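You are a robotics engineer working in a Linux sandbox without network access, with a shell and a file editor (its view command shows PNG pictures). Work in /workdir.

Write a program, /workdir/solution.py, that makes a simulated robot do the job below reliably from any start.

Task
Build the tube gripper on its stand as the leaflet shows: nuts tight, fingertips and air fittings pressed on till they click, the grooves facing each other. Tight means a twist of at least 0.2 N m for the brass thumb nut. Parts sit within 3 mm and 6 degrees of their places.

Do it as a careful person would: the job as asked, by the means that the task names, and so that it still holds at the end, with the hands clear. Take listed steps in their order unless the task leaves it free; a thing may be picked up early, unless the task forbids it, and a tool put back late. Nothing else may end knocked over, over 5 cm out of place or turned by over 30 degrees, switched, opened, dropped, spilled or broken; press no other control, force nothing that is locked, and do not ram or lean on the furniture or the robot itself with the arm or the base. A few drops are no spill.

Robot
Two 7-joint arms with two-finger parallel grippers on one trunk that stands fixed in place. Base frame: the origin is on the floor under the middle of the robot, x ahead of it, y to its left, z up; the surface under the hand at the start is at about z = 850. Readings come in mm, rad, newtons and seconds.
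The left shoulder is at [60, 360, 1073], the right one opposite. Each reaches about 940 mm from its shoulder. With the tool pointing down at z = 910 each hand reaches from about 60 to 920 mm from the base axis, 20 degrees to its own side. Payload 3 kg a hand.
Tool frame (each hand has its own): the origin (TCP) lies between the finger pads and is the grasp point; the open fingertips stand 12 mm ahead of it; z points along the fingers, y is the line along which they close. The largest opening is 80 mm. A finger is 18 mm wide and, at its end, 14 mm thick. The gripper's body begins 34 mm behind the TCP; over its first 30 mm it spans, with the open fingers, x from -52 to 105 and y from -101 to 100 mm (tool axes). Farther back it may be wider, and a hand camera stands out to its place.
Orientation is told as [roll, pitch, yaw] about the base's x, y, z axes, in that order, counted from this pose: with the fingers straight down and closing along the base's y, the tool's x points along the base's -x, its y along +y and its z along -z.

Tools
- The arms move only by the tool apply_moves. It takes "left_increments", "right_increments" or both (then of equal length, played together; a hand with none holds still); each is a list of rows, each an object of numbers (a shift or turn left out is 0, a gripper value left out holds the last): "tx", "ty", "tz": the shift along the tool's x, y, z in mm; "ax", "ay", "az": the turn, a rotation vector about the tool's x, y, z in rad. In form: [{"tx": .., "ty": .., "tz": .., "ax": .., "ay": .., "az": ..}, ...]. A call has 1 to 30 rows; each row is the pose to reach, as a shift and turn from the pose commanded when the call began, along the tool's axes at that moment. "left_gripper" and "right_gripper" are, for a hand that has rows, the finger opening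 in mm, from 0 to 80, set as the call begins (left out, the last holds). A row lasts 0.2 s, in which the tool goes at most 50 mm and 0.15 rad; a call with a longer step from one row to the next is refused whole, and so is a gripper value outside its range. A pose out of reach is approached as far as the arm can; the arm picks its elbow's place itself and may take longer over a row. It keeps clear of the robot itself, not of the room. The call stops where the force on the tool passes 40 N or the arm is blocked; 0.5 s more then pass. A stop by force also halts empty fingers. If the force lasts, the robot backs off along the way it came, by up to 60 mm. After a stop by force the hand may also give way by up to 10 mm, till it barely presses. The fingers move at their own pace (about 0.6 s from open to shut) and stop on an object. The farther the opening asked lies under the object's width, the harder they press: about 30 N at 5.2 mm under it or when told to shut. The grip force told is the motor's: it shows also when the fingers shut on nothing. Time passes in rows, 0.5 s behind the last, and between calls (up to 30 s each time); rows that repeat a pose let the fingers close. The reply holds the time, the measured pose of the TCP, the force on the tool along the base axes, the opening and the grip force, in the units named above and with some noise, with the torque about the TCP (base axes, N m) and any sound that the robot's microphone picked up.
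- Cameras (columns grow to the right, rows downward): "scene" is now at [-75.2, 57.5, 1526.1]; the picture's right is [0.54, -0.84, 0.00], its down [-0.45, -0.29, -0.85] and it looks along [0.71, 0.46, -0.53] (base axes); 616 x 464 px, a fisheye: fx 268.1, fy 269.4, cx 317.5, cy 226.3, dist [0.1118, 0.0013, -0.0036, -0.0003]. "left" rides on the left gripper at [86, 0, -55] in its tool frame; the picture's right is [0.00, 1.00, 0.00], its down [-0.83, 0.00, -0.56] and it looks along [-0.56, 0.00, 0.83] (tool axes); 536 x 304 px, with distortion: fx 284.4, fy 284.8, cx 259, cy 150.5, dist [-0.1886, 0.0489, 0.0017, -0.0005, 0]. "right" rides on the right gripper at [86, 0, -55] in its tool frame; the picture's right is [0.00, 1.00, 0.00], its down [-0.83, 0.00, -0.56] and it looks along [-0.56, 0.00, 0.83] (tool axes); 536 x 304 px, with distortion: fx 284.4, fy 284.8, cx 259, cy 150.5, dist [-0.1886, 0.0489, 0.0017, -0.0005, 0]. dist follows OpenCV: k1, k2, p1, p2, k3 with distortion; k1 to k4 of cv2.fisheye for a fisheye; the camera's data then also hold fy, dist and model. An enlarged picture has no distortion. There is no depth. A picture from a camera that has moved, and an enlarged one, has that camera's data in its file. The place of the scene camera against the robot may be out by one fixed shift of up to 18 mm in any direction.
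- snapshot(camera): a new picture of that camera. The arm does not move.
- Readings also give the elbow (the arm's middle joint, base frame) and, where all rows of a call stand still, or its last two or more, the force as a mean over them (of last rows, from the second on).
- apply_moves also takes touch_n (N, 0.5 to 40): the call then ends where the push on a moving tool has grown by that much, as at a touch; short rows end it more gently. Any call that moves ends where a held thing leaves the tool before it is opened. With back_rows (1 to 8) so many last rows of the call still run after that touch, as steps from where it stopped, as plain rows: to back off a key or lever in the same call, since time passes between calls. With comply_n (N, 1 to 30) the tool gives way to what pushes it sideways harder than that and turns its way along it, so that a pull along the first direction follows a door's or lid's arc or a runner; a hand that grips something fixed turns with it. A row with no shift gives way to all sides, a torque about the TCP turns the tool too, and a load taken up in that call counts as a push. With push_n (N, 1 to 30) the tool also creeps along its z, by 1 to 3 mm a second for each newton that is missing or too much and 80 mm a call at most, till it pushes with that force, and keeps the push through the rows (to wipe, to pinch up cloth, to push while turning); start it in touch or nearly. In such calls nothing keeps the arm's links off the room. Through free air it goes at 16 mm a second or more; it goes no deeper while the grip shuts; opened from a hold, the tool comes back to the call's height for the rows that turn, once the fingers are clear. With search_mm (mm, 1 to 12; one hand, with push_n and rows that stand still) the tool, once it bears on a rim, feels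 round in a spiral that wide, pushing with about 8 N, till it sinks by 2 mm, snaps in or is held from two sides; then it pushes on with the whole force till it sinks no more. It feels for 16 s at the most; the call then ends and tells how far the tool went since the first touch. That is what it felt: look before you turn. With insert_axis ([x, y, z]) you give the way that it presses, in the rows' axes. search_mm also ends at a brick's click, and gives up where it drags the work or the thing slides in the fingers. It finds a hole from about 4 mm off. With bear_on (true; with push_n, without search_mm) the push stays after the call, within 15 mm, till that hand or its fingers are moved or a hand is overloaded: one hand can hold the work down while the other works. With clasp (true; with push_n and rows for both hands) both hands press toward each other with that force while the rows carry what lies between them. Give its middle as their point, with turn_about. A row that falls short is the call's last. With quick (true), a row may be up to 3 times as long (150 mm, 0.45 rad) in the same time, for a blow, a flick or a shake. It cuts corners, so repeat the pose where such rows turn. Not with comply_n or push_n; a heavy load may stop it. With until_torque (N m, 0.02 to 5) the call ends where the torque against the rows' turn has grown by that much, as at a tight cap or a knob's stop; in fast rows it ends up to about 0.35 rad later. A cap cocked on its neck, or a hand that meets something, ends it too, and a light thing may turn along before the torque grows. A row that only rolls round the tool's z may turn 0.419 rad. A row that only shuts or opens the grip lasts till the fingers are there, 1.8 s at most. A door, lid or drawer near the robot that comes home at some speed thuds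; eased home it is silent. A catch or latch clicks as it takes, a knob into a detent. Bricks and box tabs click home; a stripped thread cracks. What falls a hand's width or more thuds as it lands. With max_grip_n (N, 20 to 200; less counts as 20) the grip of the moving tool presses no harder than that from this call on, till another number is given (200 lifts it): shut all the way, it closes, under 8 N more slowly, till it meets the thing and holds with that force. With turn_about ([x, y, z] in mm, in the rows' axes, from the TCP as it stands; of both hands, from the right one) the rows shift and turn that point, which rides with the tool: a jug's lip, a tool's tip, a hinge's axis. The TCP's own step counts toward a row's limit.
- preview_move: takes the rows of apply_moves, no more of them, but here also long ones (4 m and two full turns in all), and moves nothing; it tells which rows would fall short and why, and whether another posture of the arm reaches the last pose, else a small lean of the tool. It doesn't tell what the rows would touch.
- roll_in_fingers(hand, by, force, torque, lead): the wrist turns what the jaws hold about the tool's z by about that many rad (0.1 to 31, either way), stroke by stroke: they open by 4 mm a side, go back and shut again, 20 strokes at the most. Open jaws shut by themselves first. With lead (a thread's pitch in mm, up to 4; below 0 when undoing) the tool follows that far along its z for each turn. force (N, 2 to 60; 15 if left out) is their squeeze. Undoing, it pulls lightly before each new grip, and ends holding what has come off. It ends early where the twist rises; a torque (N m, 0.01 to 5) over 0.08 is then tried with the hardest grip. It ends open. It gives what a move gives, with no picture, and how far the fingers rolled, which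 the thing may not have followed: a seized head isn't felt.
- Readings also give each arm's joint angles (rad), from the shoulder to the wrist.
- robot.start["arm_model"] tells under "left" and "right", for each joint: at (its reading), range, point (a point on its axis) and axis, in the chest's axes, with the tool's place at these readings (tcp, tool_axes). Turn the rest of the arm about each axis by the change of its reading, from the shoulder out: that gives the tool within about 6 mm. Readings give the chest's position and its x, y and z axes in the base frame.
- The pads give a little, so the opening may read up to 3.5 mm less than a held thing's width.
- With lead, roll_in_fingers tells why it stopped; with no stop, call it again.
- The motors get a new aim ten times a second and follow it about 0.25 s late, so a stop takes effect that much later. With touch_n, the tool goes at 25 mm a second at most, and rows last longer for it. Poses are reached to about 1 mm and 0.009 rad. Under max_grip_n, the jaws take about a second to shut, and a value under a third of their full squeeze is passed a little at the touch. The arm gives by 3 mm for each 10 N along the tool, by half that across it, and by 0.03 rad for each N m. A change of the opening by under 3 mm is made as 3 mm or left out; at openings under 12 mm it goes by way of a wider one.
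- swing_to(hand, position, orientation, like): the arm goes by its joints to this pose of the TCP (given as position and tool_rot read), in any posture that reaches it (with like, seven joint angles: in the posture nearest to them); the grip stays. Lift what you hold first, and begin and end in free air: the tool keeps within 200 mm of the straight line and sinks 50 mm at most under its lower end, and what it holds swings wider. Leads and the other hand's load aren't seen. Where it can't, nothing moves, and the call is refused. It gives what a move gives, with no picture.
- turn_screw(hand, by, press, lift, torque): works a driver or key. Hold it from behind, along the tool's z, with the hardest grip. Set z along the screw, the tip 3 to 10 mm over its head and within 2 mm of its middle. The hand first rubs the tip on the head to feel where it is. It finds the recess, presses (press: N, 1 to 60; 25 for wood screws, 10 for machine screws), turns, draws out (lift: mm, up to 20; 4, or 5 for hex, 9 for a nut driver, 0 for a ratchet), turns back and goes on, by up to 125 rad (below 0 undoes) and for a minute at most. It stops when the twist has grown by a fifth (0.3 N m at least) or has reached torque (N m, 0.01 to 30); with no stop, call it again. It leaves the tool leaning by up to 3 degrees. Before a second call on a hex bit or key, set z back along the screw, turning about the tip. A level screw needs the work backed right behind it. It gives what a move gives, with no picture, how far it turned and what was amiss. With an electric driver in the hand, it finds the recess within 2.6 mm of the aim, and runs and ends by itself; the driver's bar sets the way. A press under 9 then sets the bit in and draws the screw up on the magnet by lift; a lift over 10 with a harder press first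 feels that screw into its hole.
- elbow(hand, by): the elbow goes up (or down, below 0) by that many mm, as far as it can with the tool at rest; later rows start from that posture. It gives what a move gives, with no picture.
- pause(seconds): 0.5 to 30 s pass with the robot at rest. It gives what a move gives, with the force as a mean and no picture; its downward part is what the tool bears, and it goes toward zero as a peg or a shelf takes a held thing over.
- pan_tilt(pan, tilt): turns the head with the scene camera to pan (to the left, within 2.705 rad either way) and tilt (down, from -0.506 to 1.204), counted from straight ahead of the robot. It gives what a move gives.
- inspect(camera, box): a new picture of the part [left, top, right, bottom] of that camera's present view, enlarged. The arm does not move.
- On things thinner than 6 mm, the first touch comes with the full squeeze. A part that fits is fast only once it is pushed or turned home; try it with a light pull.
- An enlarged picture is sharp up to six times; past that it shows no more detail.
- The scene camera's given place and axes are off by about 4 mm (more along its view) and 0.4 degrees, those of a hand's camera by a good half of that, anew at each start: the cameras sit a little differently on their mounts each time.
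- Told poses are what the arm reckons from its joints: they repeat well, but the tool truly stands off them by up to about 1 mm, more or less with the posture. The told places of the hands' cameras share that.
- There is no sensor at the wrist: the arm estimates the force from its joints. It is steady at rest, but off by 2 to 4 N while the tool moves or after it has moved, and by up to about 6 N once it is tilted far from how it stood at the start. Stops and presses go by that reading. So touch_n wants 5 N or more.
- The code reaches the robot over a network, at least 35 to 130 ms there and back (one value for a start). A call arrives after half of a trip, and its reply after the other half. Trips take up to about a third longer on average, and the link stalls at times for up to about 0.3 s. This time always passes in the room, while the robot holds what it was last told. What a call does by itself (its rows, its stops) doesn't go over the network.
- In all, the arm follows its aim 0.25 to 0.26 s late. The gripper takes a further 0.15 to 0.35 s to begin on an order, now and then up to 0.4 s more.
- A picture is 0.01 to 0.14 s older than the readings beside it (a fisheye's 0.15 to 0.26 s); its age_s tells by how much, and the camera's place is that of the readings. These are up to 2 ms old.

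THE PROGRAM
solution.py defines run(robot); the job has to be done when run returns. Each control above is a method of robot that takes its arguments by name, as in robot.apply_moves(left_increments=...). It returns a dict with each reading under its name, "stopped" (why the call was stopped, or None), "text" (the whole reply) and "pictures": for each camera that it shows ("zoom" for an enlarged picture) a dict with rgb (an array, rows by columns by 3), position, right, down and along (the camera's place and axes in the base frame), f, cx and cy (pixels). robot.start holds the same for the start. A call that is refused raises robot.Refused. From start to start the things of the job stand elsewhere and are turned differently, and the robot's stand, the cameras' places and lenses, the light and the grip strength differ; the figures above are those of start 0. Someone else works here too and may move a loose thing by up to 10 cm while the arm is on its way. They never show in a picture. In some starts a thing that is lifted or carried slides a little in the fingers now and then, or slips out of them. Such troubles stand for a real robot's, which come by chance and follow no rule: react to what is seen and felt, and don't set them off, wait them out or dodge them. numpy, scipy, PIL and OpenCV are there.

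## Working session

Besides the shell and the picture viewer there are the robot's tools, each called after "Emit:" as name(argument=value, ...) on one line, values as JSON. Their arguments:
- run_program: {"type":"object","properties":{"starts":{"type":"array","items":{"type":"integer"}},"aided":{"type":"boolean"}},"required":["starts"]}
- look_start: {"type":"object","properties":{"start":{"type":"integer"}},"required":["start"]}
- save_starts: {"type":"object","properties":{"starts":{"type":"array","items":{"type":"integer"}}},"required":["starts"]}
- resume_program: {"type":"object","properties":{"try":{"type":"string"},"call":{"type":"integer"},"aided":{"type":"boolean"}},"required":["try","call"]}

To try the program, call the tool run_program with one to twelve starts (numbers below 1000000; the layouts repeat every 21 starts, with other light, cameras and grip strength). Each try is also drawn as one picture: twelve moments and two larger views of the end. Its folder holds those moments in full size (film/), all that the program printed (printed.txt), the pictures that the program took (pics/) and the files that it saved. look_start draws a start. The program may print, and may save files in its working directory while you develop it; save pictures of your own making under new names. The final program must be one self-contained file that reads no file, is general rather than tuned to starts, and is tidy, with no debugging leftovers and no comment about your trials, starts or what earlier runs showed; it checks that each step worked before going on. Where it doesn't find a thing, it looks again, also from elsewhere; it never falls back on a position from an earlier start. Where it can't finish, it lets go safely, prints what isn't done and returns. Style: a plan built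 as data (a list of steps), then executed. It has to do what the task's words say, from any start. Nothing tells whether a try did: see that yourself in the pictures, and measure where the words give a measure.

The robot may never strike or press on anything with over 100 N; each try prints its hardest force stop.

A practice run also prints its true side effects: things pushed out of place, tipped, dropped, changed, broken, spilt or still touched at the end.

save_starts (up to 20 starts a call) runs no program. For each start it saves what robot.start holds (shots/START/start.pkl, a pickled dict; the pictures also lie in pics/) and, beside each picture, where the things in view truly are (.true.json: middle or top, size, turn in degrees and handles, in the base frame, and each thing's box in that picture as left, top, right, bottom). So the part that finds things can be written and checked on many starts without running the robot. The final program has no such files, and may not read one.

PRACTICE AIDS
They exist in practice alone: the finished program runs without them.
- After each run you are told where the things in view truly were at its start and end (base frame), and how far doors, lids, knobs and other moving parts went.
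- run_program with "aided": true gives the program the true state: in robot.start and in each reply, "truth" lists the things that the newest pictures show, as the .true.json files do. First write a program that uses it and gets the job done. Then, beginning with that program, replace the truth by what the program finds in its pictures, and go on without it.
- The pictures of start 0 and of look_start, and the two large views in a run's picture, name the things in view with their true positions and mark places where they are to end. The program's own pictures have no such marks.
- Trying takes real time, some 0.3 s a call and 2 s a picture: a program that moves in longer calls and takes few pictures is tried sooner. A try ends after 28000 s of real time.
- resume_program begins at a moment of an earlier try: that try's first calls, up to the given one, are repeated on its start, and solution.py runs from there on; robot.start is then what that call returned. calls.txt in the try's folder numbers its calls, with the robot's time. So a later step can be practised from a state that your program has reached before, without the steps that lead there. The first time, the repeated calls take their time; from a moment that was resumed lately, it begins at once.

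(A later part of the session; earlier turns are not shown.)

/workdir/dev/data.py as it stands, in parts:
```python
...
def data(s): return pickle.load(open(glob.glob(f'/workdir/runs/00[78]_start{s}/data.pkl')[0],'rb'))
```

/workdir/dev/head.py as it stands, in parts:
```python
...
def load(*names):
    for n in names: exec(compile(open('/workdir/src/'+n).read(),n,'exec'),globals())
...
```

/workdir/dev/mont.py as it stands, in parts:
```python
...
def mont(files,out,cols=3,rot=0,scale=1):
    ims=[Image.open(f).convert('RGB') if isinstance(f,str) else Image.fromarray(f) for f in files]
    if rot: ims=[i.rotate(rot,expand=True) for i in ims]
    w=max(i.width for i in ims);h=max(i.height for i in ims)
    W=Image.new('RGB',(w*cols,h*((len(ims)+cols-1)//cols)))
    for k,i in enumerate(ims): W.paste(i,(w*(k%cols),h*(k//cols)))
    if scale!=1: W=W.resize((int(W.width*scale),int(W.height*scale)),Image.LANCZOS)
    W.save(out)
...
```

```bash
cd /workdir; cat src/25_stereo.py src/30_shape.py src/32_models.py
```

```text
def cloud_of(views, lowest, highest):
    """Points and colours on the edges seen in the first view, by a sweep of level planes through all views."""
    main, others = views[0], views[1:]
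    corners = np.float32([(0, 0), (1, 0), (1, 1), (0, 1)]) * main.size

    def detail(view):
        tone = np.log(view.smooth + 25)
        return tone - cv2.GaussianBlur(tone, (0, 0), 2.5)

    def total(image):
        return cv2.blur(cv2.transform(image * image, np.ones((1, 3))), (7, 7))

    near, far = main.eye[2] - highest, main.eye[2] - lowest
    base = max(norm(view.eye - main.eye) for view in others)
    nearness = np.arange(1 / far, 1 / near, 0.6 / (base * main.focal))
    own = detail(main)
    strength = total(own)
    costs = np.zeros((len(nearness),) + strength.shape, np.float32)
    for view in others:
        other = detail(view)
        for cost, height in zip(costs, main.eye[2] - 1 / nearness):
            warp = cv2.getPerspectiveTransform(np.float32(corners), np.float32(view.pixels(main.on_level(corners, height))))
            seen = cv2.warpPerspective(other, warp, tuple(main.size), flags=cv2.INTER_LINEAR | cv2.WARP_INVERSE_MAP)
            cost += np.minimum(total(seen - own) / (strength + 4e-4), 1) / len(others)
    edge = cv2.transform(own * own, np.ones((1, 3)))
    rows, columns = np.nonzero((edge > 2e-3) & (edge > 0.8 * strength))
    curves = costs[:, rows, columns].T
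    best = np.clip(curves.argmin(1), 1, len(nearness) - 2)
    before, at, after = (curves[np.arange(len(best)), best + step] for step in (-1, 0, 1))
    rival = np.where(np.abs(np.arange(len(nearness)) - best[:, None]) > 3, curves, 1).min(1)
    sure = (at < 0.2) & (at < 0.5 * rival - 0.02) & (at < before) & (at < after)
    level = best + 0.5 * (before - after) / np.maximum(before - 2 * at + after, 1e-6)
    heights = main.eye[2] - 1 / np.interp(level, np.arange(len(nearness)), nearness)
    pixels = np.column_stack([columns, rows])
    return main.on_level(pixels[sure], heights[sure]), main.smooth[rows[sure], columns[sure]]
# ---------------------------------------------------------------- shapes

class Shape:
    """A thing's edges, its colours and the convex solids that it is made of.

    An edge is sampled every step mm, as rows of: point, piece of edge, outward direction of a fillet, radius of a fillet or rod.
    """

    def __init__(self, step):
        self.step, self.edges = step, np.zeros((0, 10))
        self.paints, self.pieces, self.solids = [], [], []

    def mark(self, points, pieces, outward=(0, 0, 0), radius=0.0):
        rows = np.zeros((len(points), 10))
        rows[:, :3], rows[:, 3:6], rows[:, 6:9], rows[:, 9] = points, pieces, outward, radius
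        self.edges = np.vstack([self.edges, rows])

    def line(self, start, end, trim=0.6, outward=(0, 0, 0), radius=0.0):
        way = np.subtract(end, start)
        length = norm(way) - 2 * trim
        count = max(1, round(length / self.step))
        self.mark(start + np.outer(trim + length * (np.arange(count) + 0.5) / count, unit(way)), unit(way) * length / count, outward, radius)

    def ring(self, x, y, z, radius):
        spokes = circle(max(8, round(2 * np.pi * radius / self.step)))
        self.mark(radius * spokes + (x, y, z), np.cross(Z_AXIS, spokes) * 2 * np.pi * radius / len(spokes))

    def rim(self, outline, z, trim=0.6):
        for start, end in zip(outline, outline[1:] + outline[:1]):
            self.line((*start, z), (*end, z), trim)

    def solid(self, corners):
        self.pieces.append(np.array(corners, float))
        self.solids.append(hull(corners))

    def block(self, xs, ys, zs, fillet=0.0, corner=0.0, bottom=False):
        """A box whose upright edges are rounded by corner, and its top and bottom edges by fillet."""
        middle, half = np.mean([xs, ys, zs], 1), np.ptp([xs, ys, zs], 1) / 2
        for way, a, b in product(np.eye(3), (-1, 1), (-1, 1)):
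            outward = a * np.roll(way, 1) + b * np.roll(way, 2)
            radius, trim = (corner, fillet) if way[2] else (fillet, corner)
            if bottom or outward[2] >= 0:
                axis = middle + outward * (half - radius)
                self.line(axis - way * half, axis + way * half, trim + 0.5, unit(outward), radius)
        self.solid(middle + (half - 0.3 * np.array([corner, corner, fillet])) * list(product((-1, 1), repeat=3)))

    def rod(self, x, y, zs, radius, rims=(), colour=None):
        for end in rims:
            self.ring(x, y, zs[end], radius)
        for side in (-1, 1):
            self.line((x, y, zs[0]), (x, y, zs[1]), 0.2, radius=side * radius)
        self.solid(np.vstack([radius * circle(12) + (x, y, z) for z in zs]))
        if colour:
            self.paints.append((colour, radius * circle(12) + (x, y, np.mean(zs))))

    def joined(self, other, pose):
        """This shape with another set on it at that pose."""
        both, turn = Shape(self.step), pose[:3, :3].T
        both.edges, both.paints = self.edges, self.paints
        both.mark(put(pose, other.edges[:, :3]), other.edges[:, 3:6] @ turn, other.edges[:, 6:9] @ turn, other.edges[:, 9])
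        both.pieces, both.solids = self.pieces + [put(pose, piece) for piece in other.pieces], self.solids + other.solids_at(pose)
        return both

    def solids_at(self, pose):
        return [planes @ inv(pose) for planes in self.solids]

    @cached_property
    def corners(self):
        return np.vstack(self.pieces)

    @cached_property
    def middle(self):
        return (self.corners.min(0) + self.corners.max(0)) / 2

    @cached_property
    def radius(self):
        return norm(self.corners - self.middle, axis=1).max()

    def outline(self, eye):
        """The edge points as seen from the eye (or from each of a stack), the piece of edge at each, and which of them show."""
        axis, pieces, outward, radius = np.hsplit(self.edges, [3, 6, 9])
        across = np.cross(unit(pieces), eye[..., None, :] - axis)
        near = np.minimum(np.abs(radius) / np.maximum(norm(across, axis=-1, keepdims=True), 1e-6), 1)
        side = np.sign((across * outward).sum(-1, keepdims=True) + 1e-6 * radius)
        grazed = near * unit(np.cross(across, pieces)) + side * np.sqrt(1 - near ** 2) * unit(across)
        on_fillet = (grazed * outward).sum(-1, keepdims=True) >= 0.707 * norm(outward, axis=1, keepdims=True)
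        points = axis + np.abs(radius) * np.where(on_fillet, grazed, outward)
        return points, pieces, ~hidden(points, eye, self.solids)


def circle(count):
    angles = np.arange(count) * 2 * np.pi / count
    return np.column_stack([np.cos(angles), np.sin(angles), np.zeros(count)])
def stand_shape():
    shape = Shape(4)
    shape.block((-95, 95), (-57.5, 57.5), (0, 16.5), fillet=2.5, corner=2.5)
    shape.step = 1.5
    for x, radius in ((-42, 4), (42, 6)):
        shape.rod(x, 12.5, (16.5, 28.3), radius)
        shape.ring(x, 12.5, 30, radius - 1.5)
    return shape


def body_shape():
    shape = Shape(4)
    shape.block((-72, 72), (-38, 38), (0, 19), corner=4, bottom=True)
    shape.block((-72, 72), (-5, 37.5), (19, 39.3), fillet=1.2, corner=1.2)
    for side in (-1, 1):
        shape.step = 3
        shape.block((8.2 * side, 68.1 * side), (5.05, 26.95), (41, 46.8))
        shape.step = 1.8
        shape.rod(58 * side, 16, (46.8, 66), 3)
        shape.ring(58 * side, 16, 67, 1.95)
        shape.rod(32 * side, 16, (46.8, 52.8), 2)
        shape.ring(18 * side, -26, 19, 4.1)
        shape.ring(54 * side, -26, 19, 6.15)
    shape.paints.append(("dark", np.array(list(product((-66, -36, 0, 36, 66), (-30, -18), (19,))))))
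    return shape


def finger_shape():
    shape = Shape(2)
    shape.block((0, 56), (-9.05, 9.05), (0, 9), corner=2, bottom=True)
    shape.block((0, 10), (-8.9, 8.9), (9, 42.2), fillet=0.6, corner=0.6)
    shape.block((2.5, 7.5), (-5, 5), (42.2, 52.8))
    shape.block((3.7, 6.3), (-3.8, 3.8), (52.8, 54))
    for (x, radius), z in product(((21, 2.2), (47, 3.2)), (0, 9)):
        shape.ring(x, 0, z, radius)
    return shape


def tip_shape():
    shape = Shape(1.5)
    outline = [(9.6, -10), (-9.6, -10), (-9.6, -6), (-3.8, 0), (-9.6, 6), (-9.6, 10), (9.6, 10)]
    shape.rim(outline, 0)
    shape.rim(outline, 22)
    shape.rim([(0.2, -5.2), (5.6, -5.2), (5.6, 5.2), (0.2, 5.2)], 0)
    for corner in outline:
        shape.line((*corner, 0), (*corner, 22))
    for side in (-1, 1):
        shape.solid([(x, side * y, z) for x, y in ((9.6, -1), (9.6, 10), (-9.6, 10), (-9.6, 6), (-2.8, -1)) for z in (0, 22)])
    shape.paints.append(("orange", np.array([(4, 10, 11), (4, -10, 11), (9.6, 0, 11), (-9.6, 8, 11), (-9.6, -8, 11), (4, 0, 22), (-3, 7, 0), (-3, -7, 0)])))
    return shape


def nut_shape():
    shape = Shape(1.5)
    shape.rod(0, 0, (4, 16), 12.6, rims=(0, 1))
    shape.rod(0, 0, (0, 4), 7, rims=(0,))
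    shape.ring(0, 0, 16, 3.2)
    shape.ring(0, 0, 0, 3.2)
    shape.paints.append(("yellow", np.vstack([radius * circle(8) + (0, 0, z) for radius, z in ((9.5, 4), (12.6, 10), (9.5, 16))])))
    return shape


def fitting_shape():
    shape = Shape(1.2)
    shape.rod(0, 0, (1.2, 10), 4, colour="yellow")
    shape.ring(0, 0, 0, 3.1)
    shape.solid(np.vstack([3 * circle(6) + (0, 0, z) for z in (0, 1.2)]))
    shape.rod(0, 0, (10, 23.6), 7, rims=(0, 1))
    shape.rod(0, 0, (24, 28), 6.2, rims=(1,), colour="blue")
    shape.paints.append(("blue", 5 * circle(8) + (0, 0, 28)))
    return shape


def sensor_shape():
    shape = Shape(1.5)
    shape.rod(0, 0, (1.2, 22), 6)
    shape.ring(0, 0, 3.2, 6)
    shape.solid(np.vstack([4.8 * circle(12) + (0, 0, z) for z in (0, 1.2)]))
    shape.rod(0, 0, (22, 37), 6.85, rims=(0,), colour="yellow")
    shape.rod(0, 0, (38, 43), 4, rims=(1,), colour="yellow")
    return shape


def pads_shape(gap):
    """The hand's own pads and fingers, in the tool's frame."""
    shape = Shape(1)
    for side in (-1, 1):
        face, inner, seam, back = (side * (gap / 2 + depth) for depth in (0.5, 3, 8.85, 14))
        shape.solid(list(product((-9, 9), (face, back), (-6, 9.1))))
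        shape.solid([(x, side * (gap / 2 + y), z) for x in (-10.5, 10.5) for y, z in ((10, -7), (15, -7), (25, -23), (25, -34), (12, -34))])
        shape.line((9, seam, -6), (9, seam, 9.1), 1.5)
        for x, z in ((9, 9.1), (9, -6), (-9, -6)):
            shape.line((x, inner, z), (x, seam, z))
    return shape
```

```bash
cd /workdir; cat src/40_fit.py src/50_chain.py src/55_arm.py
```

```text
# ---------------------------------------------------------------- finding a shape's pose in pictures

def edge_matches(shape, pose, view, reach):
    """For each edge point in sight: the point, its sideways direction, how far off (mm) the picture's edge lies, how sure that is, and its length."""
    points, pieces, shown = shape.outline(put(inv(pose), view.eye))
    points, pieces = put(pose, points[shown]), pieces[shown] @ pose[:3, :3].T
    shown = view.shows(points)
    points, pieces = points[shown], pieces[shown]
    pixels, scale = view.pixels(points), view.scale(points)
    run = view.pixels(points + pieces / 2) - view.pixels(points - pieces / 2)
    ahead = unit(run)
    across = ahead[:, ::-1] * (-1, 1)
    steps = np.arange(-reach - 1, reach + 1.1, 0.5)
    grid = pixels[:, None, None] + steps[:, None, None] * across[:, None, None] + np.array([[-1.5], [0], [1.5]]) * ahead[:, None, None]
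    strips = np.sqrt(view.colours(grid) + 15) * 22
    profile = strips.mean(2)
    slope = norm(profile[:, 2:] - profile[:, :-2], axis=-1)
    slope = np.maximum(slope - norm(strips[:, 1:-1, 2] - strips[:, 1:-1, 0], axis=-1) * 0.4, 0)
    peaks = (slope[:, 1:-1] >= slope[:, :-2]) & (slope[:, 1:-1] > slope[:, 2:])
    merit = peaks * slope[:, 1:-1] / (slope[:, 1:-1] + 12) * np.exp(-(steps[2:-2] / reach) ** 2 * 1.4)
    best, index = merit.argmax(1) + 1, np.arange(len(points))
    before, at, after = (slope[index, best + step] for step in (-1, 0, 1))
    offset = steps[1:-1][best] + np.clip(0.25 * (before - after) / np.minimum(before - 2 * at + after, -1e-6), -0.3, 0.3)
    depthward = -(across * (pixels - view.centre)).sum(1) / view.focal
    sideways = np.column_stack([across, depthward]) @ view.pose[:3, :3].T
    sure = np.clip((at - 1.5) / 4, 0, 1) * (merit.max(1) > 0)
    return points, sideways, offset / scale, sure, norm(run, axis=1) / scale, scale


def refine(shape, pose, views, slack=(8, 8, 8, 0.3, 0.3, 0.3), reaches=(3, 2, 1.3, 0.9, 0.6, 0.5), axes=np.eye(3)):
    """The pose at which the shape's edges lie on those in the views.

    slack: how far the given pose may be off, in mm and rad along and about the axes; reaches: how far (mm) each round looks for edges.
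    """
    middle, change = shape.middle, np.zeros(6)
    stiffness = np.diag(1 / np.square(slack))
    for reach in reaches:
        pivot = put(pose, middle)
        found = [edge_matches(shape, pose, view, float(np.clip(round(reach * view.scale(pivot)), 2, 30))) for view in views]
        points, sideways, offset, sure, length, scale = map(np.concatenate, zip(*found))
        jacobian = np.hstack([sideways @ axes, np.cross(points - pivot, sideways) @ axes])
        spread = np.maximum(0.3 * reach, 0.6 / scale)
        step = np.zeros(6)
        for _ in range(4):
            weight = 0.1 * sure * length / (spread ** 2 + (offset - jacobian @ step) ** 2)
            step = np.linalg.solve((jacobian.T * weight) @ jacobian + stiffness, (jacobian.T * weight) @ offset - stiffness @ change)
        change += step
        pose = frame(pivot + axes @ step[:3], axes @ step[3:]) @ moved(pose, -pivot)
    return pose


def evidence(shape, pose, views):
    """How well the views bear the pose out: the share of edge found, the found less the missing length (mm a view), and the share of right colours."""
    found = [edge_matches(shape, pose, view, 4.0) for view in views]
    _, _, offset, sure, length, scale = map(np.concatenate, zip(*found))
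    support = sure * np.exp(-(offset / (0.25 + 0.8 / scale)) ** 2)
    right = [np.zeros(0)]
    for view, (name, spots) in product(views, shape.paints):
        spots = put(pose, spots[~hidden(spots, put(inv(pose), view.eye), shape.solids)])
        right.append(coloured(view.colours(view.pixels(spots[view.shows(spots)])), name))
    right = np.concatenate(right)
    return support @ length / max(length.sum(), 1), (support - 0.4) @ length / len(views), (right.sum() + 0.5) / (len(right) + 0.5)


def likely_poses(shape, turns, view, spot, span, count):
    """The poses, each resting on the floor within span of the spot, whose outlines match the view best."""
    poses = turns.copy()
    poses[:, :3, 3] = spot - put(turns, shape.middle)
    poses[:, 2, 3] = spot[2] - put(turns, shape.corners)[..., 2].min(1)
    middle = put(poses, shape.middle).mean(0)
    grain = shape.radius / 24
    zoom, shift = 1 / (grain * view.scale(middle)), int(span / grain) + 1
    half = 40 + shift
    origin = view.pixels(middle) - half / zoom
    image = cv2.GaussianBlur(np.sqrt(view.image + 15) * 22, (0, 0), 0.45 / zoom)
    image = cv2.warpAffine(image, np.column_stack([zoom * np.eye(2), -zoom * origin]), (2 * half, 2 * half), borderMode=cv2.BORDER_REPLICATE)
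    slopes = np.stack([cv2.Sobel(image, -1, 1, 0), cv2.Sobel(image, -1, 0, 1)], -1) / 8
    whole = np.square(slopes).sum((2, 3)) + 1e-6
    maps = []
    for across in circle(24)[:12, :2]:
        part = np.square(slopes @ across).sum(2)
        answer = np.float32((part / whole) ** 5 * part / (part + 6))
        answer = cv2.GaussianBlur(cv2.dilate(answer, np.ones((2, 2))), (0, 0), 0.9)
        maps.append(answer - 0.6 * cv2.blur(answer, (15, 15)) - 0.15)
    windows = sliding_window_view(np.float32(maps), (2 * shift + 1,) * 2, axis=(1, 2))
    points, pieces, shown = shape.outline(put(inv(poses), view.eye))
    points = put(poses, points)
    pixels = view.pixels(points)
    runs = view.pixels(points + pieces @ np.swapaxes(poses[:, :3, :3], 1, 2)) - pixels
    bins = np.round(np.arctan2(runs[..., 0], -runs[..., 1]) * 12 / np.pi).astype(int) % 12
    cells = np.clip(np.round((pixels - origin) * zoom).astype(int) - shift, 0, windows.shape[1] - 1)
    lengths = np.float32(norm(runs, axis=-1))
    scores = np.zeros(len(poses))
    for index, seen in enumerate(shown):
        table = np.tensordot(lengths[index, seen], windows[bins[index, seen], cells[index, seen, 1], cells[index, seen, 0]], 1)
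        row, column = np.unravel_index(table.argmax(), table.shape)
        scores[index] = table[row, column]
        centre = put(poses[index], shape.middle)
        poses[index, :3, 3] += view.on_level(view.pixels(centre) + (np.array([column, row]) - shift) / zoom, centre[2]) - centre
    return poses[np.argsort(-scores)[:count]]
# ---------------------------------------------------------------- arm kinematics

class Chain:
    """One arm's joints, from the model that the robot tells at the start."""

    REST = np.array([0.0, 0.1, 0.0, 2.0, 0.0, 1.1, 0.0])
    PULL = np.array([0.3, 0.0, 1.0, 0.0, 0.15, 0.0, 0.0])
    BENT_ELBOW = 0.75

    def __init__(self, model, chest):
        self.at = np.array(model["at"])
        self.low, self.high = np.array(model["range"]).T
        self.low[3] = self.BENT_ELBOW
        self.points = put(chest, model["point"])
        self.axes = unit(model["axis"]) @ chest[:3, :3].T
        self.tool = chest @ from_axes(*model["tool_axes"], model["tcp"])
        self.shoulder = self.points[0]
        self.crosses = np.cross(np.eye(3), self.axes[:, None])

    def forward(self, angles):
        """Tool poses, joint points and joint axes for a stack of joint angles."""
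        carry = np.tile(np.eye(4), (len(angles), 1, 1))
        points, axes = [], []
        for joint, cross in enumerate(self.crosses):
            points.append(put(carry, self.points[joint]))
            axes.append(carry[:, :3, :3] @ self.axes[joint])
            change = (angles[:, joint] - self.at[joint])[:, None, None]
            step = np.tile(np.eye(4), (len(angles), 1, 1))
            step[:, :3, :3] += np.sin(change) * cross + (1 - np.cos(change)) * (cross @ cross)
            step[:, :3, 3] = self.points[joint] - step[:, :3, :3] @ self.points[joint]
            carry = carry @ step
        return carry @ self.tool, np.stack(points, 1), np.stack(axes, 1)

    def solve(self, targets):
        """Elbow-up joint angles for a stack of tool poses, and their room to the joint limits (< 0: out of reach)."""
        angles = np.tile(self.REST, (len(targets), 1))
        away = targets[:, :3, 3] - self.shoulder
        angles[:, 0] = np.arctan2(away[:, 1], away[:, 0]) * self.axes[0, 2]
        for _ in range(24):
            tools, points, axes = self.forward(angles)
            twist = np.swapaxes(tools[:, :3, :3], 1, 2) @ targets[:, :3, :3]
            twist = np.arctan2(twist[:, 1, 0] - twist[:, 0, 1], twist[:, 0, 0] + twist[:, 1, 1])
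            angles[:, 6] += twist * np.sign((axes[:, 6] * tools[:, :3, 2]).sum(1))
            error = np.hstack([(targets - tools)[:, :3, 3] / 300, np.cross(tools[:, :3, 2], targets[:, :3, 2])])
            jacobian = np.concatenate([np.cross(axes, tools[:, None, :3, 3] - points) / 300, axes], 2)
            pull = 0.4 * self.PULL * (self.REST - angles)
            gram = np.swapaxes(jacobian, 1, 2) @ jacobian + 1e-3 * np.eye(6)
            rest = error - (pull[:, None] @ jacobian)[:, 0]
            step = pull + (jacobian @ np.linalg.solve(gram, rest[..., None]))[..., 0]
            angles += step / np.maximum(1, np.abs(step).max(1, keepdims=True) / 0.4)
            angles[:, :6] = np.clip(angles[:, :6], self.low[:6], self.high[:6])
        middle = (self.low[6] + self.high[6]) / 2
        angles[:, 6] = (angles[:, 6] - middle + np.pi) % (2 * np.pi) - np.pi + middle
        room = np.minimum(angles - self.low, self.high - angles).min(1)
        return angles, np.where(norm(error, axis=1) < 0.02, room, -1.0)
# ---------------------------------------------------------------- one arm with its hand and camera

class Arm:
    def __init__(self, robot, side):
        start = robot.start
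        self.robot, self.side, self.reading = robot, side, start
        self.chain = Chain(start["arm_model"][side], from_axes(*start["chest axes"], start["chest position"]))
        self.lens = start["pictures"][side]
        self.offset, self.correction = np.zeros(3), np.eye(4)

    @property
    def pose(self):
        return from_reading(self.offset + self.reading[self.side + "_position"], self.reading[self.side + "_tool_rot"])

    @property
    def gap(self):
        return self.reading[self.side + "_finger_gap"]

    @property
    def joints(self):
        return np.array(self.reading[self.side + "_joint angles"])

    @property
    def force(self):
        return np.array(self.reading[self.side + "_wrist_force"])

    def rows(self, steps, jaws=None, **options):
        """Play one call of steps, each a pose in the tool's present frame; tells why it was stopped, if it was."""
        rows = [dict(zip(("tx", "ty", "tz", "ax", "ay", "az"), [*step[:3, 3].tolist(), *turn_of(step).tolist()])) for step in steps]
        if jaws is not None:
            options[self.side + "_gripper"] = float(np.clip(jaws, 0, 80))
        self.reading = self.robot.apply_moves(**{self.side + "_increments": rows}, **options)
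        return self.reading["stopped"]

    def follow(self, poses, stride=40, **options):
        """Go through the poses along straight lines, stride mm a row."""
        route = [self.pose]
        for pose in poses:
            step = inv(route[-1]) @ pose
            count = int(max(norm(step[:3, 3]) / stride, norm(turn_of(step)) / 0.13)) + 1
            route.extend(between(route[-1], pose, np.arange(1, count + 1) / count))
        route = np.array(route + route[-1:])
        for first in range(0, len(route) - 1, 22):
            stopped = self.rows(inv(route[first]) @ route[first + 1:first + 23], **options)
            if stopped:
                return stopped

    def settle(self, pose, within=0.25):
        """Go to a pose near by, and make up for what the arm falls short of it."""
        for _ in range(3):
            stopped = self.follow([pose], 15)
            miss = inv(self.pose) @ pose
            if stopped or (norm(miss[:3, 3]) < within and norm(turn_of(miss)) < within / 50):
                return stopped

    def jaws(self, gap, **options):
        self.rows([np.eye(4)] * 3, gap, **options)

    def swing(self, pose):
        like = self.chain.solve(pose[None])[0][0]
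        self.robot.swing_to(hand=self.side, position=pose[:3, 3].tolist(), orientation=to_angles(pose).tolist(), like=like.tolist())
        self.reading = self.robot.pause(seconds=0.5)

    def picture(self, middle, zoom):
        """An enlarged picture of the camera's view about that pixel."""
        size = np.array(self.lens["rgb"].shape[1::-1])
        half = size / 2 / np.clip(zoom, 1, 6)
        middle = np.clip(middle, half, size - half)
        box = np.concatenate([middle - half, middle + half]).round().astype(int).tolist()
        picture = self.robot.inspect(camera=self.side, box=box)["pictures"]["zoom"]
        self.offset = self.offset + picture["position"] - put(self.pose, CAMERA[:3, 3])
        return View(picture, self.correction, pads_shape(self.gap).solids_at(self.pose))

    def look(self, point, radius):
        """An enlarged picture of what lies within radius of the point."""
        local = put(inv(self.pose @ CAMERA @ self.correction), point)
        flat = local[:2] / local[2]
        bend = 1 + self.lens["dist"][0] * (flat @ flat) + self.lens["dist"][1] * (flat @ flat) ** 2
        middle = self.lens["f"] * bend * flat + (self.lens["cx"], self.lens["cy"])
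        return self.picture(middle, self.lens["rgb"].shape[0] / 2 / (self.lens["f"] * radius / local[2]))

    def calibrate(self):
        """Find how the camera sits on its mount from where it sees the hand's own pads; tells whether it saw them well."""
        self.correction = np.eye(4)
        self.jaws(80)
        views = [self.look(put(self.pose, (0, side * 45, 1)), 16) for side in (-1, 1)]
        for view in views:
            view.pose, view.blinds = CAMERA, ()
        pads = pads_shape(self.gap)
        guesses = [frame(CAMERA[:3, :3] @ (right, down, 0)) for right, down in product((-3, 0, 3), repeat=2)]
        fits = [refine(pads, guess, views, slack=(3, 3, 3, 0.003, 0.003, 0.003)) for guess in guesses]
        best = max(fits, key=lambda pose: evidence(pads, pose, views)[0])
        self.correction = inv(best @ CAMERA) @ CAMERA
        return evidence(pads, best, views)[0] > 0.6
```

View /workdir/start0/pics/000_scene.png

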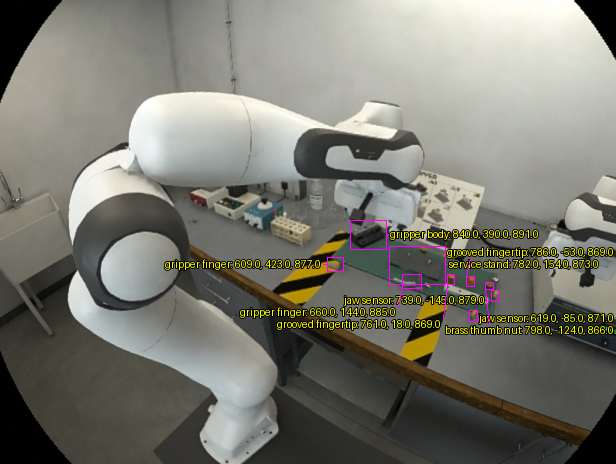

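```bash
cd /workdir; cat dev/head.py dev/viz.py dev/data.py dev/t7.py dev/t2.py; cat dev/collect.py; ls pics start0 start0/pics; cat shots/0/pics/*scene.true.json | head -c 3000
```

```text
import numpy as np, cv2, pickle, time, sys
from numpy.linalg import inv, norm
from scipy.spatial.transform import Rotation
from scipy.spatial import ConvexHull
np.set_printoptions(precision=3,suppress=True,linewidth=200)
def load(*names):
    for n in names: exec(compile(open('/workdir/src/'+n).read(),n,'exec'),globals())
from itertools import product
from numpy.lib.stride_tricks import sliding_window_view
from scipy.spatial import cKDTree
from scipy import ndimage
from dataclasses import dataclass, field
from functools import cached_property
from head import *
import head
def overlay(shape,pose,v,scale=1.5,crop=None):
    P,_,sh=shape.outline(head.put(inv(pose),v.eye)); P=head.put(pose,P[sh]); u=v.pixels(P[v.shows(P)])
    im=cv2.resize(np.clip(v.image,0,255).astype(np.uint8),None,fx=scale,fy=scale,interpolation=cv2.INTER_CUBIC)
    for a in u: cv2.circle(im,tuple(np.round(((a+.5)*scale-.5)*16).astype(int).tolist()),14,(255,0,255),-1,cv2.LINE_AA,4)
    if crop:
        c=v.pixels(head.put(pose,shape.middle))*scale; r=shape.radius*v.scale(head.put(pose,shape.middle))*scale*1.25
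        k=crop/(2*r); im=cv2.warpAffine(im,np.array([[k,0,-k*(c[0]-r)],[0,k,-k*(c[1]-r)]]),(crop,crop),flags=cv2.INTER_AREA)
    return np.ascontiguousarray(im[::-1,::-1])
def label(im,t):
    for i,l in enumerate(t.split('\n')):
        cv2.putText(im,l,(2,12+13*i),0,.4,(0,0,0),3); cv2.putText(im,l,(2,12+13*i),0,.4,(255,255,255),1)
    return im
import pickle,glob
def starts(): return sorted(int(f.split('start')[1].split('/')[0]) for f in glob.glob('/workdir/runs/00[78]_start*/data.pkl'))
def data(s): return pickle.load(open(glob.glob(f'/workdir/runs/00[78]_start{s}/data.pkl')[0],'rb'))
import head; head.load('10_geometry.py','15_consts.py','20_view.py','30_shape.py','32_models.py','40_fit.py')
from head import *
from data import *
from viz import *
from mont import mont
SH={'gripper body':body_shape(),'gripper finger':finger_shape(),'jaw sensor':sensor_shape(),'grooved fingertip':tip_shape(),'brass thumb nut':nut_shape(),'air fitting':fitting_shape()}
cals=pickle.load(open('cals.pkl','rb'))
def turns_for(name):
    if name=='gripper body': ups=[Z_AXIS]; n=72
    elif name in('jaw sensor','brass thumb nut','air fitting'): ups=[(np.sin(a),0,np.cos(a)) for a in np.radians(np.arange(0,181,15))]; n=30
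    else: ups=[u for u in product((-1,0,1),repeat=3) if any(u)]; ups=[np.array(u)*(1,1,1) for u in ups]; n=36
    T=[]
    for u in ups:
        R=tipped_to(np.eye(4),unit(u),Z_AXIS) if unit(u)[2]>-.999 else spin(X_AXIS,np.pi)
        m=1 if (n==30 and abs(u[2])>.999) else n
        T.append(spin(Z_AXIS,np.arange(m)*2*np.pi/m)@R)
    return np.concatenate(T)
TU={k:turns_for(k) for k in SH}
def find(name,V,spot):
    sh=SH[name]; res=[]
    for T in likely_poses(sh,TU[name],V[0],spot,sh.radius*.45,12):
        T=refine(sh,T,V,reaches=np.array([2.5,1.8,1.2,.8,.6])*max(1,sh.radius/30)); res.append((evidence(sh,T,V),T))
    res.sort(key=lambda r:-r[0][1]*(r[0][2]>.6)); return res
if __name__=='__main__':
  ims=[]; rng=np.random.default_rng(0); only=sys.argv[1].split(',')
  for s in starts():
    D=data(s)
    for p in D['parts']:
        t=p['t']; name=t['name']
        if not any(o in name for o in only): continue
        c=cals[s,p['near'][0]['hand']]; V=[View(p['near'][i],frame(c[:3],c[3:6])) for i in (1,0,2)]
        t0=time.time(); sh=SH[name]
        res=find(name,V,np.r_[t['centre'][:2]+rng.uniform(-3,3,2),854]); e,T=res[0]
        low=put(T,sh.corners)[:,2].min(); mid=put(T,sh.middle); tilt=np.degrees(np.arccos(T[2,2]))
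        riv=[r for r in res if norm(r[1][:3,2]-T[:3,2])>.4 or (len(TU[name])>400 and norm(r[1][:3,0]-T[:3,0])>.4)]
        txt='%d %s e %.2f %.0f %.2f riv %.0f\nd %s low %.1f/%d tilt %.0f/%d'%(s,name.split()[-1],*e,riv[0][0][1] if riv else -99,(mid-t['centre']).round(0),low,t['foot_top_z'][0],tilt,t['tilt'])
        if len(sys.argv)>2: print(txt.replace('\n',' '),'%.1fs'%(time.time()-t0))
        ims.append(label(overlay(sh,T,V[0],1.5,270),txt))
  mont(ims,'/tmp/a.png',7)
import head; head.load('10_geometry.py','20_view.py','25_stereo.py')
from head import *
from data import *
def top(P,D,s=1.8):
    st=[t for t in D['truth'] if t['name']=='service stand'][0]['centre']
    im=np.zeros((int(600*s),int(1100*s),3),np.uint8)
    f=lambda P:(np.c_[(st[1]+550-P[:,1]),(st[0]+330-P[:,0])]*s).astype(int)
    P=P[np.argsort(P[:,2])]; q=f(P); ok=(q>=0).all(1)&(q[:,0]<im.shape[1]-1)&(q[:,1]<im.shape[0]-1)
    c=cv2.applyColorMap(np.clip((P[:,2]-840)*3.5,0,255).astype(np.uint8)[:,None],cv2.COLORMAP_TURBO)[:,0,::-1]
    for dx in (0,1):
      for dy in (0,1): im[q[ok,1]+dy,q[ok,0]+dx]=c[ok]
    for t in D['truth']:
        p=f(np.array([t['centre']]))[0]; cv2.circle(im,tuple(p.tolist()),int(max(t['size'][:2])*.7*s) if t['size'][0]<100 else 3,(255,255,255),1); cv2.putText(im,t['name'].split()[-1],(int(p[0])+15,int(p[1])-20),0,.45,(255,255,255),1)
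    return im
if __name__=='__main__':
  for s in sys.argv[1:]:
    D=data(s); t=time.time()
    P=np.vstack([cloud_of([View(tr[i]) for i in (1,0,2)],835,1050)[0] for tr in D['survey']]); print(len(P),time.time()-t)
    cv2.imwrite('/tmp/a.png',top(P,D)[...,::-1])
import sys; sys.path.insert(0,'/workdir/dev')
import head; head.load('10_geometry.py','50_chain.py')
from head import *
from xlib import proj
MOUNT=from_axes([0,1,0],[-.8268,0,-.5625],[-.5625,0,.8268],[85.7,0,-55.2])
KINDS=('gripper body','gripper finger','jaw sensor','grooved fingertip','brass thumb nut','air fitting')
def run(robot):
    t0=time.time(); S=robot.start; st={'r':S}
    ch={h:Chain(S['arm_model'][h],from_axes(*S['chest axes'],S['chest position'])) for h in ('left','right')}
    truth={}
    def note(r):
        for t in r.get('truth',[]): truth[t['name'],tuple(t['centre'])]=t
        return r
    note(S)
    def cur(h): return from_reading(st['r'][h+'_position'],st['r'][h+'_tool_rot'])
    def line(h,T,**k):
        d=inv(cur(h))@T; w=turn_of(d); n=int(max(norm(d[:3,3])/40,norm(w)/.13))+1
        rows=[dict(zip(('tx','ty','tz','ax','ay','az'),map(float,np.r_[d[:3,3],w]*i/n))) for i in range(1,n+1)]
        st['r']=note(robot.apply_moves(**{h+'_increments':rows+rows[-1:]},**k))
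        e=inv(T)@cur(h); errs.append(np.r_[e[:3,3],turn_of(e)*1000])
    def swing(h,T):
        q,room=ch[h].solve(T[None])
        robot.swing_to(hand=h,position=T[:3,3].tolist(),orientation=to_angles(T).tolist(),like=q[0].tolist())
        st['r']=note(robot.pause(seconds=0.5))
    def look(X,d,yaw,pitch):
        T=from_reading([0,0,0],[0,pitch,yaw]); C=T@MOUNT
        return moved(T,np.array(X)-C[:3,2]*d-C[:3,3])
    def shot(h,cx,cy,zoom):
        w,hh=268/zoom,152/zoom; cx=np.clip(cx,w,536-w); cy=np.clip(cy,hh,304-hh)
        p=note(robot.inspect(camera=h,box=[int(cx-w),int(cy-hh),int(cx+w),int(cy+hh)]))['pictures']['zoom']
        p['tool']=cur(h); p['gap']=st['r'][h+'_finger_gap']; p['hand']=h; return p
    def shot_at(h,X,zoom):
        C=cur(h)@MOUNT; p=dict(S['pictures'][h],position=C[:3,3],right=C[:3,0],down=C[:3,1],along=C[:3,2])
        return shot(h,*proj(p,X),zoom)
    def trio(T,b): 
        C=T@MOUNT; return [moved(T,C[:3,0]*b),T,moved(T,C[:3,1]*b*.7)]
    errs=[]; out=dict(pads={},stand={},survey=[],parts=[])
    park={'left':from_reading([420,470,1200],[0,0,0]),'right':from_reading([420,-470,1200],[0,0,0])}
    for h in park: swing(h,park[h])
    stand=[t for t in truth.values() if t['name']=='service stand'][0]; sx,sy,_=stand['centre']
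    r=robot.pan_tilt(pan=float(np.arctan2(sy,sx+60)),tilt=0.75)
    out['scene']=[note(robot.snapshot(camera='scene'))['pictures']['scene']]
    for h in park:
        out['pads'][h]=[]
        for g in (0,40,80):
            st['r']=robot.apply_moves(**{h+'_increments':[{'tx':0}]*3,h+'_gripper':g})
            for s in ((0,) if g==0 else (-1,1)): out['pads'][h].append(shot_at(h,put(cur(h),[0,s*(g/2+5),2]),3.6))
        for dy in ((330,110) if h=='left' else (-330,-110)):
            T=look([sx+10,sy+dy,850],430,0,0.15); col=[]
            for i,P in enumerate(trio(T,50)):
                (swing if i==0 else line)(h,P)
                col.append([shot(h,259,95,1.6),shot(h,259,200,1.6)])
            out['survey']+=[[c[k] for c in col] for k in (0,1)]
        out['stand'][h]=[]
        for yaw,pitch,d in ((0,-.3,250),(0,0.3,230),(-1.3,0,230),(1.2,0,230),(-1.3,0,190)):
            if h=='right': yaw=-yaw+.5
            T=look([sx,sy,875],d,yaw,pitch)
            if ch[h].solve(T[None])[1][0]<0.03: continue
            swing(h,T); out['stand'][h].append(shot_at(h,[sx,sy,875],1.9*d/230))
        for t in list(truth.values()):
            if t['name'] not in KINDS: continue
            c=np.array(t['centre'])
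            if (c[1]>20)!=(h=='left'): continue
            az=heading(c-ch[h].shoulder)
            for pitch in (0.2,0,-.2,-.4):
                Ts=trio(look(c,270 if t['name']=='gripper body' else 250,az*.5,pitch),45)
                if ch[h].solve(np.array(Ts))[1].min()>0.03: break
            else: print('unreachable',t); continue
            wide=[];near=[]
            for i,P in enumerate(Ts):
                (swing if i==0 else line)(h,P)
                wide.append(shot(h,259,140,1.3)); near.append(shot_at(h,c,{'gripper body':1.8,'gripper finger':3.2}.get(t['name'],4.2)))
            out['parts'].append(dict(t=t,wide=wide,near=near))
        swing(h,park[h])
    out['truth']=list(truth.values())
    pickle.dump(out,open('data.pkl','wb'))
    print(np.abs(errs).mean(0),np.abs(errs).max(0),time.time()-t0)
pics:

start0:
pics

start0/pics:
000_left.json
000_left.png
000_right.json
000_right.png
000_scene.json
000_scene.png
{"time_s": 0.0, "things": [{"name": "service stand", "centre": [782.0, 154.0, 873.0], "size": [190.0, 115.0, 30.0], "yaw": -89.0, "tilt": 0, "foot_top_z": [858.0, 888.0], "box": [389, 246, 445, 284]}, {"name": "gripper body", "centre": [840.0, 390.0, 891.0], "size": [144.0, 76.0, 67.0], "yaw": -22.0, "tilt": 0, "foot_top_z": [858.0, 925.0], "box": [350, 220, 386, 249]}, {"name": "gripper finger", "centre": [609.0, 423.0, 877.0], "size": [56.0, 18.0, 54.0], "yaw": 99.0, "tilt": 0, "foot_top_z": [850.0, 904.0], "box": [327, 257, 343, 271]}, {"name": "jaw sensor", "centre": [739.0, -145.0, 879.0], "size": [14.0, 14.0, 43.0], "yaw": -31.0, "tilt": 0, "foot_top_z": [858.0, 901.0], "box": [491, 290, 499, 301]}, {"name": "gripper finger", "centre": [660.0, 144.0, 885.0], "size": [56.0, 18.0, 54.0], "yaw": 121.0, "tilt": 0, "foot_top_z": [858.0, 912.0],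 "box": [402, 274, 421, 288]}, {"name": "jaw sensor", "centre": [619.0, -85.0, 871.0], "size": [14.0, 14.0, 43.0], "yaw": -56.0, "tilt": 0, "foot_top_z": [850.0, 893.0], "box": [469, 310, 477, 321]}, {"name": "grooved fingertip", "centre": [786.0, -53.0, 869.0], "size": [19.0, 20.0, 22.0], "yaw": -79.0, "tilt": 0, "foot_top_z": [858.0, 880.0], "box": [466, 276, 474, 286]}, {"name": "brass thumb nut", "centre": [798.0, -124.0, 866.0], "size": [26.0, 26.0, 16.0], "yaw": 55.0, "tilt": 0, "foot_top_z": [858.0, 874.0], "box": [485, 282, 493, 289]}, {"name": "air fitting", "centre": [683.0, 88.0, 865.0], "size": [14.0, 14.0, 28.0], "yaw": 68.0, "tilt": 91, "foot_top_z": [858.0, 872.0]}, {"name": "grooved fingertip", "centre": [761.0, 18.0, 869.0], "size": [19.0, 20.0, 22.0], "yaw": -174.0, "tilt": 0, "foot_top_z": [858.0, 880.0], "box": [447, 274, 454, 284]}, {"name": "brass thumb nut", "centre": [879.0, 154.0, 866.0], "size": [26.0, 26.0, 16.0], "yaw": 101.0, "tilt": 0, "foot_top_z": [858.0, 874.0]}, {"name": "air fitting", "centre": [850.0, -146.0, 865.0], "size": [14.0, 14.0, 28.0], "yaw": -94.0, "tilt": 91, "foot_top_z": [858.0, 872.0]}]}
```

```bash
cd /workdir/dev; cat > /tmp/v.py <<'E'
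import sys; sys.path.insert(0,'/workdir/dev')
from head import *
from data import *
from mont import mont
D=data(9)
ims=[np.ascontiguousarray(tr[1]['rgb'][::-1,::-1]) for tr in D['survey']]
print([i.shape for i in ims])
mont([ims[i] for i in (1,3,7,5,0,2,6,4)],'/tmp/a.png',4)
print(D['scene'][0]['rgb'].shape)
E
python /tmp/v.py; cat mont.py
python - <<'E'
import json,glob
for s in range(20):
    T={}
    for f in glob.glob(f'/workdir/shots/{s}/pics/*.true.json'):
        for t in json.load(open(f))['things']: T[t['name'],tuple(t['centre'])]=t
    st=[t for t in T.values() if t['name']=='service stand'][0]
    b=[t for t in T.values() if t['name']=='gripper body']
    print(s,st['centre'][:2],st['yaw'],'body',[(t['centre'],t['yaw'],t['tilt']) for t in b],len(T),set(t['name'] for t in T.values())-{'service stand','gripper body','gripper finger','jaw sensor','grooved fingertip','brass thumb nut','air fitting'})
E
```

```text
[(306, 536, 3), (306, 536, 3), (306, 536, 3), (306, 536, 3), (306, 536, 3), (306, 536, 3), (306, 536, 3), (306, 536, 3)]
(464, 616, 3)
import sys
from PIL import Image
def mont(files,out,cols=3,rot=0,scale=1):
    ims=[Image.open(f).convert('RGB') if isinstance(f,str) else Image.fromarray(f) for f in files]
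    if rot: ims=[i.rotate(rot,expand=True) for i in ims]
    w=max(i.width for i in ims);h=max(i.height for i in ims)
    W=Image.new('RGB',(w*cols,h*((len(ims)+cols-1)//cols)))
    for k,i in enumerate(ims): W.paste(i,(w*(k%cols),h*(k//cols)))
    if scale!=1: W=W.resize((int(W.width*scale),int(W.height*scale)),Image.LANCZOS)
    W.save(out)
if __name__=='__main__':
    mont(sys.argv[5:],sys.argv[1],int(sys.argv[2]),int(sys.argv[3]),float(sys.argv[4]))
0 [782.0, 154.0] -89.0 body [([840.0, 390.0, 891.0], -22.0, 0)] 12 set()
1 [664.0, 109.0] -91.0 body [([738.0, 354.0, 891.0], -148.0, 0)] 13 {'gripper kit board'}
2 [676.0, 143.0] -93.0 body [([747.0, 385.0, 891.0], 73.0, 0)] 16 {'sample tube', 'blank tube', 'gripper kit board', 'glass test tube'}
3 [683.0, 139.0] -90.0 body [([719.0, 440.0, 891.0], 68.0, 0)] 14 {'blank tube', 'gripper kit board'}
4 [604.0, 52.0] -91.0 body [([648.0, 242.0, 891.0], 69.0, 0)] 16 {'gripper leaflet', 'blank tube', 'gripper kit board', 'lab beaker'}
5 [618.0, 60.0] -90.0 body [([654.0, 308.0, 891.0], -61.0, 0)] 14 {'gripper leaflet', 'gripper kit board'}
6 [668.0, -40.0] -90.0 body [([729.0, 152.0, 891.0], -70.0, 0)] 16 {'sample tube', 'blank tube', 'gripper kit board', 'glass test tube'}
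7 [718.0, 60.0] -90.0 body [([793.0, 365.0, 891.0], -79.0, 0)] 14 {'blank tube', 'gripper kit board'}
8 [618.0, 210.0] -90.0 body [([699.0, 487.0, 891.0], -96.0, 0)] 14 {'gripper leaflet', 'gripper kit board'}
9 [663.0, 188.0] -88.0 body [([692.0, 486.0, 891.0], -10.0, 0)] 13 {'gripper kit board'}
10 [618.0, 210.0] -90.0 body [([694.0, 405.0, 891.0], -170.0, 0)] 16 {'lab beaker', 'blank tube', 'gripper kit board', 'glass test tube'}
11 [668.0, 60.0] -90.0 body [([686.0, 398.0, 889.0], -169.0, 6)] 16 {'gripper leaflet', 'blank tube', 'gripper kit board', 'lab beaker'}
12 [653.0, 45.0] -90.0 body [([704.0, 247.0, 891.0], 16.0, 0)] 16 {'sample tube', 'lab beaker', 'blank tube', 'glass test tube'}
13 [674.0, 75.0] -91.0 body [([748.0, 347.0, 891.0], 118.0, 0)] 14 {'gripper leaflet', 'gripper kit board'}
14 [624.0, 158.0] -89.0 body [([731.0, 416.0, 891.0], -88.0, 0)] 16 {'sample tube', 'blank tube', 'gripper kit board', 'glass test tube'}
15 [618.0, 160.0] -90.0 body [([684.0, 463.0, 891.0], 51.0, 0)] 13 {'gripper kit board'}
16 [677.0, 97.0] -89.0 body [([712.0, 421.0, 890.0], -177.0, 10)] 16 {'lab beaker', 'blank tube', 'gripper kit board', 'glass test tube'}
17 [741.0, 213.0] -92.0 body [([786.0, 461.0, 891.0], 44.0, 0)] 13 {'gripper kit board'}
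18 [652.0, 188.0] -90.0 body [([707.0, 436.0, 891.0], -123.0, 0)] 15 {'sample tube', 'blank tube', 'gripper kit board'}
19 [618.0, 160.0] -90.0 body [([609.0, 357.0, 891.0], 65.0, 0)] 14 {'gripper leaflet', 'gripper kit board'}
```

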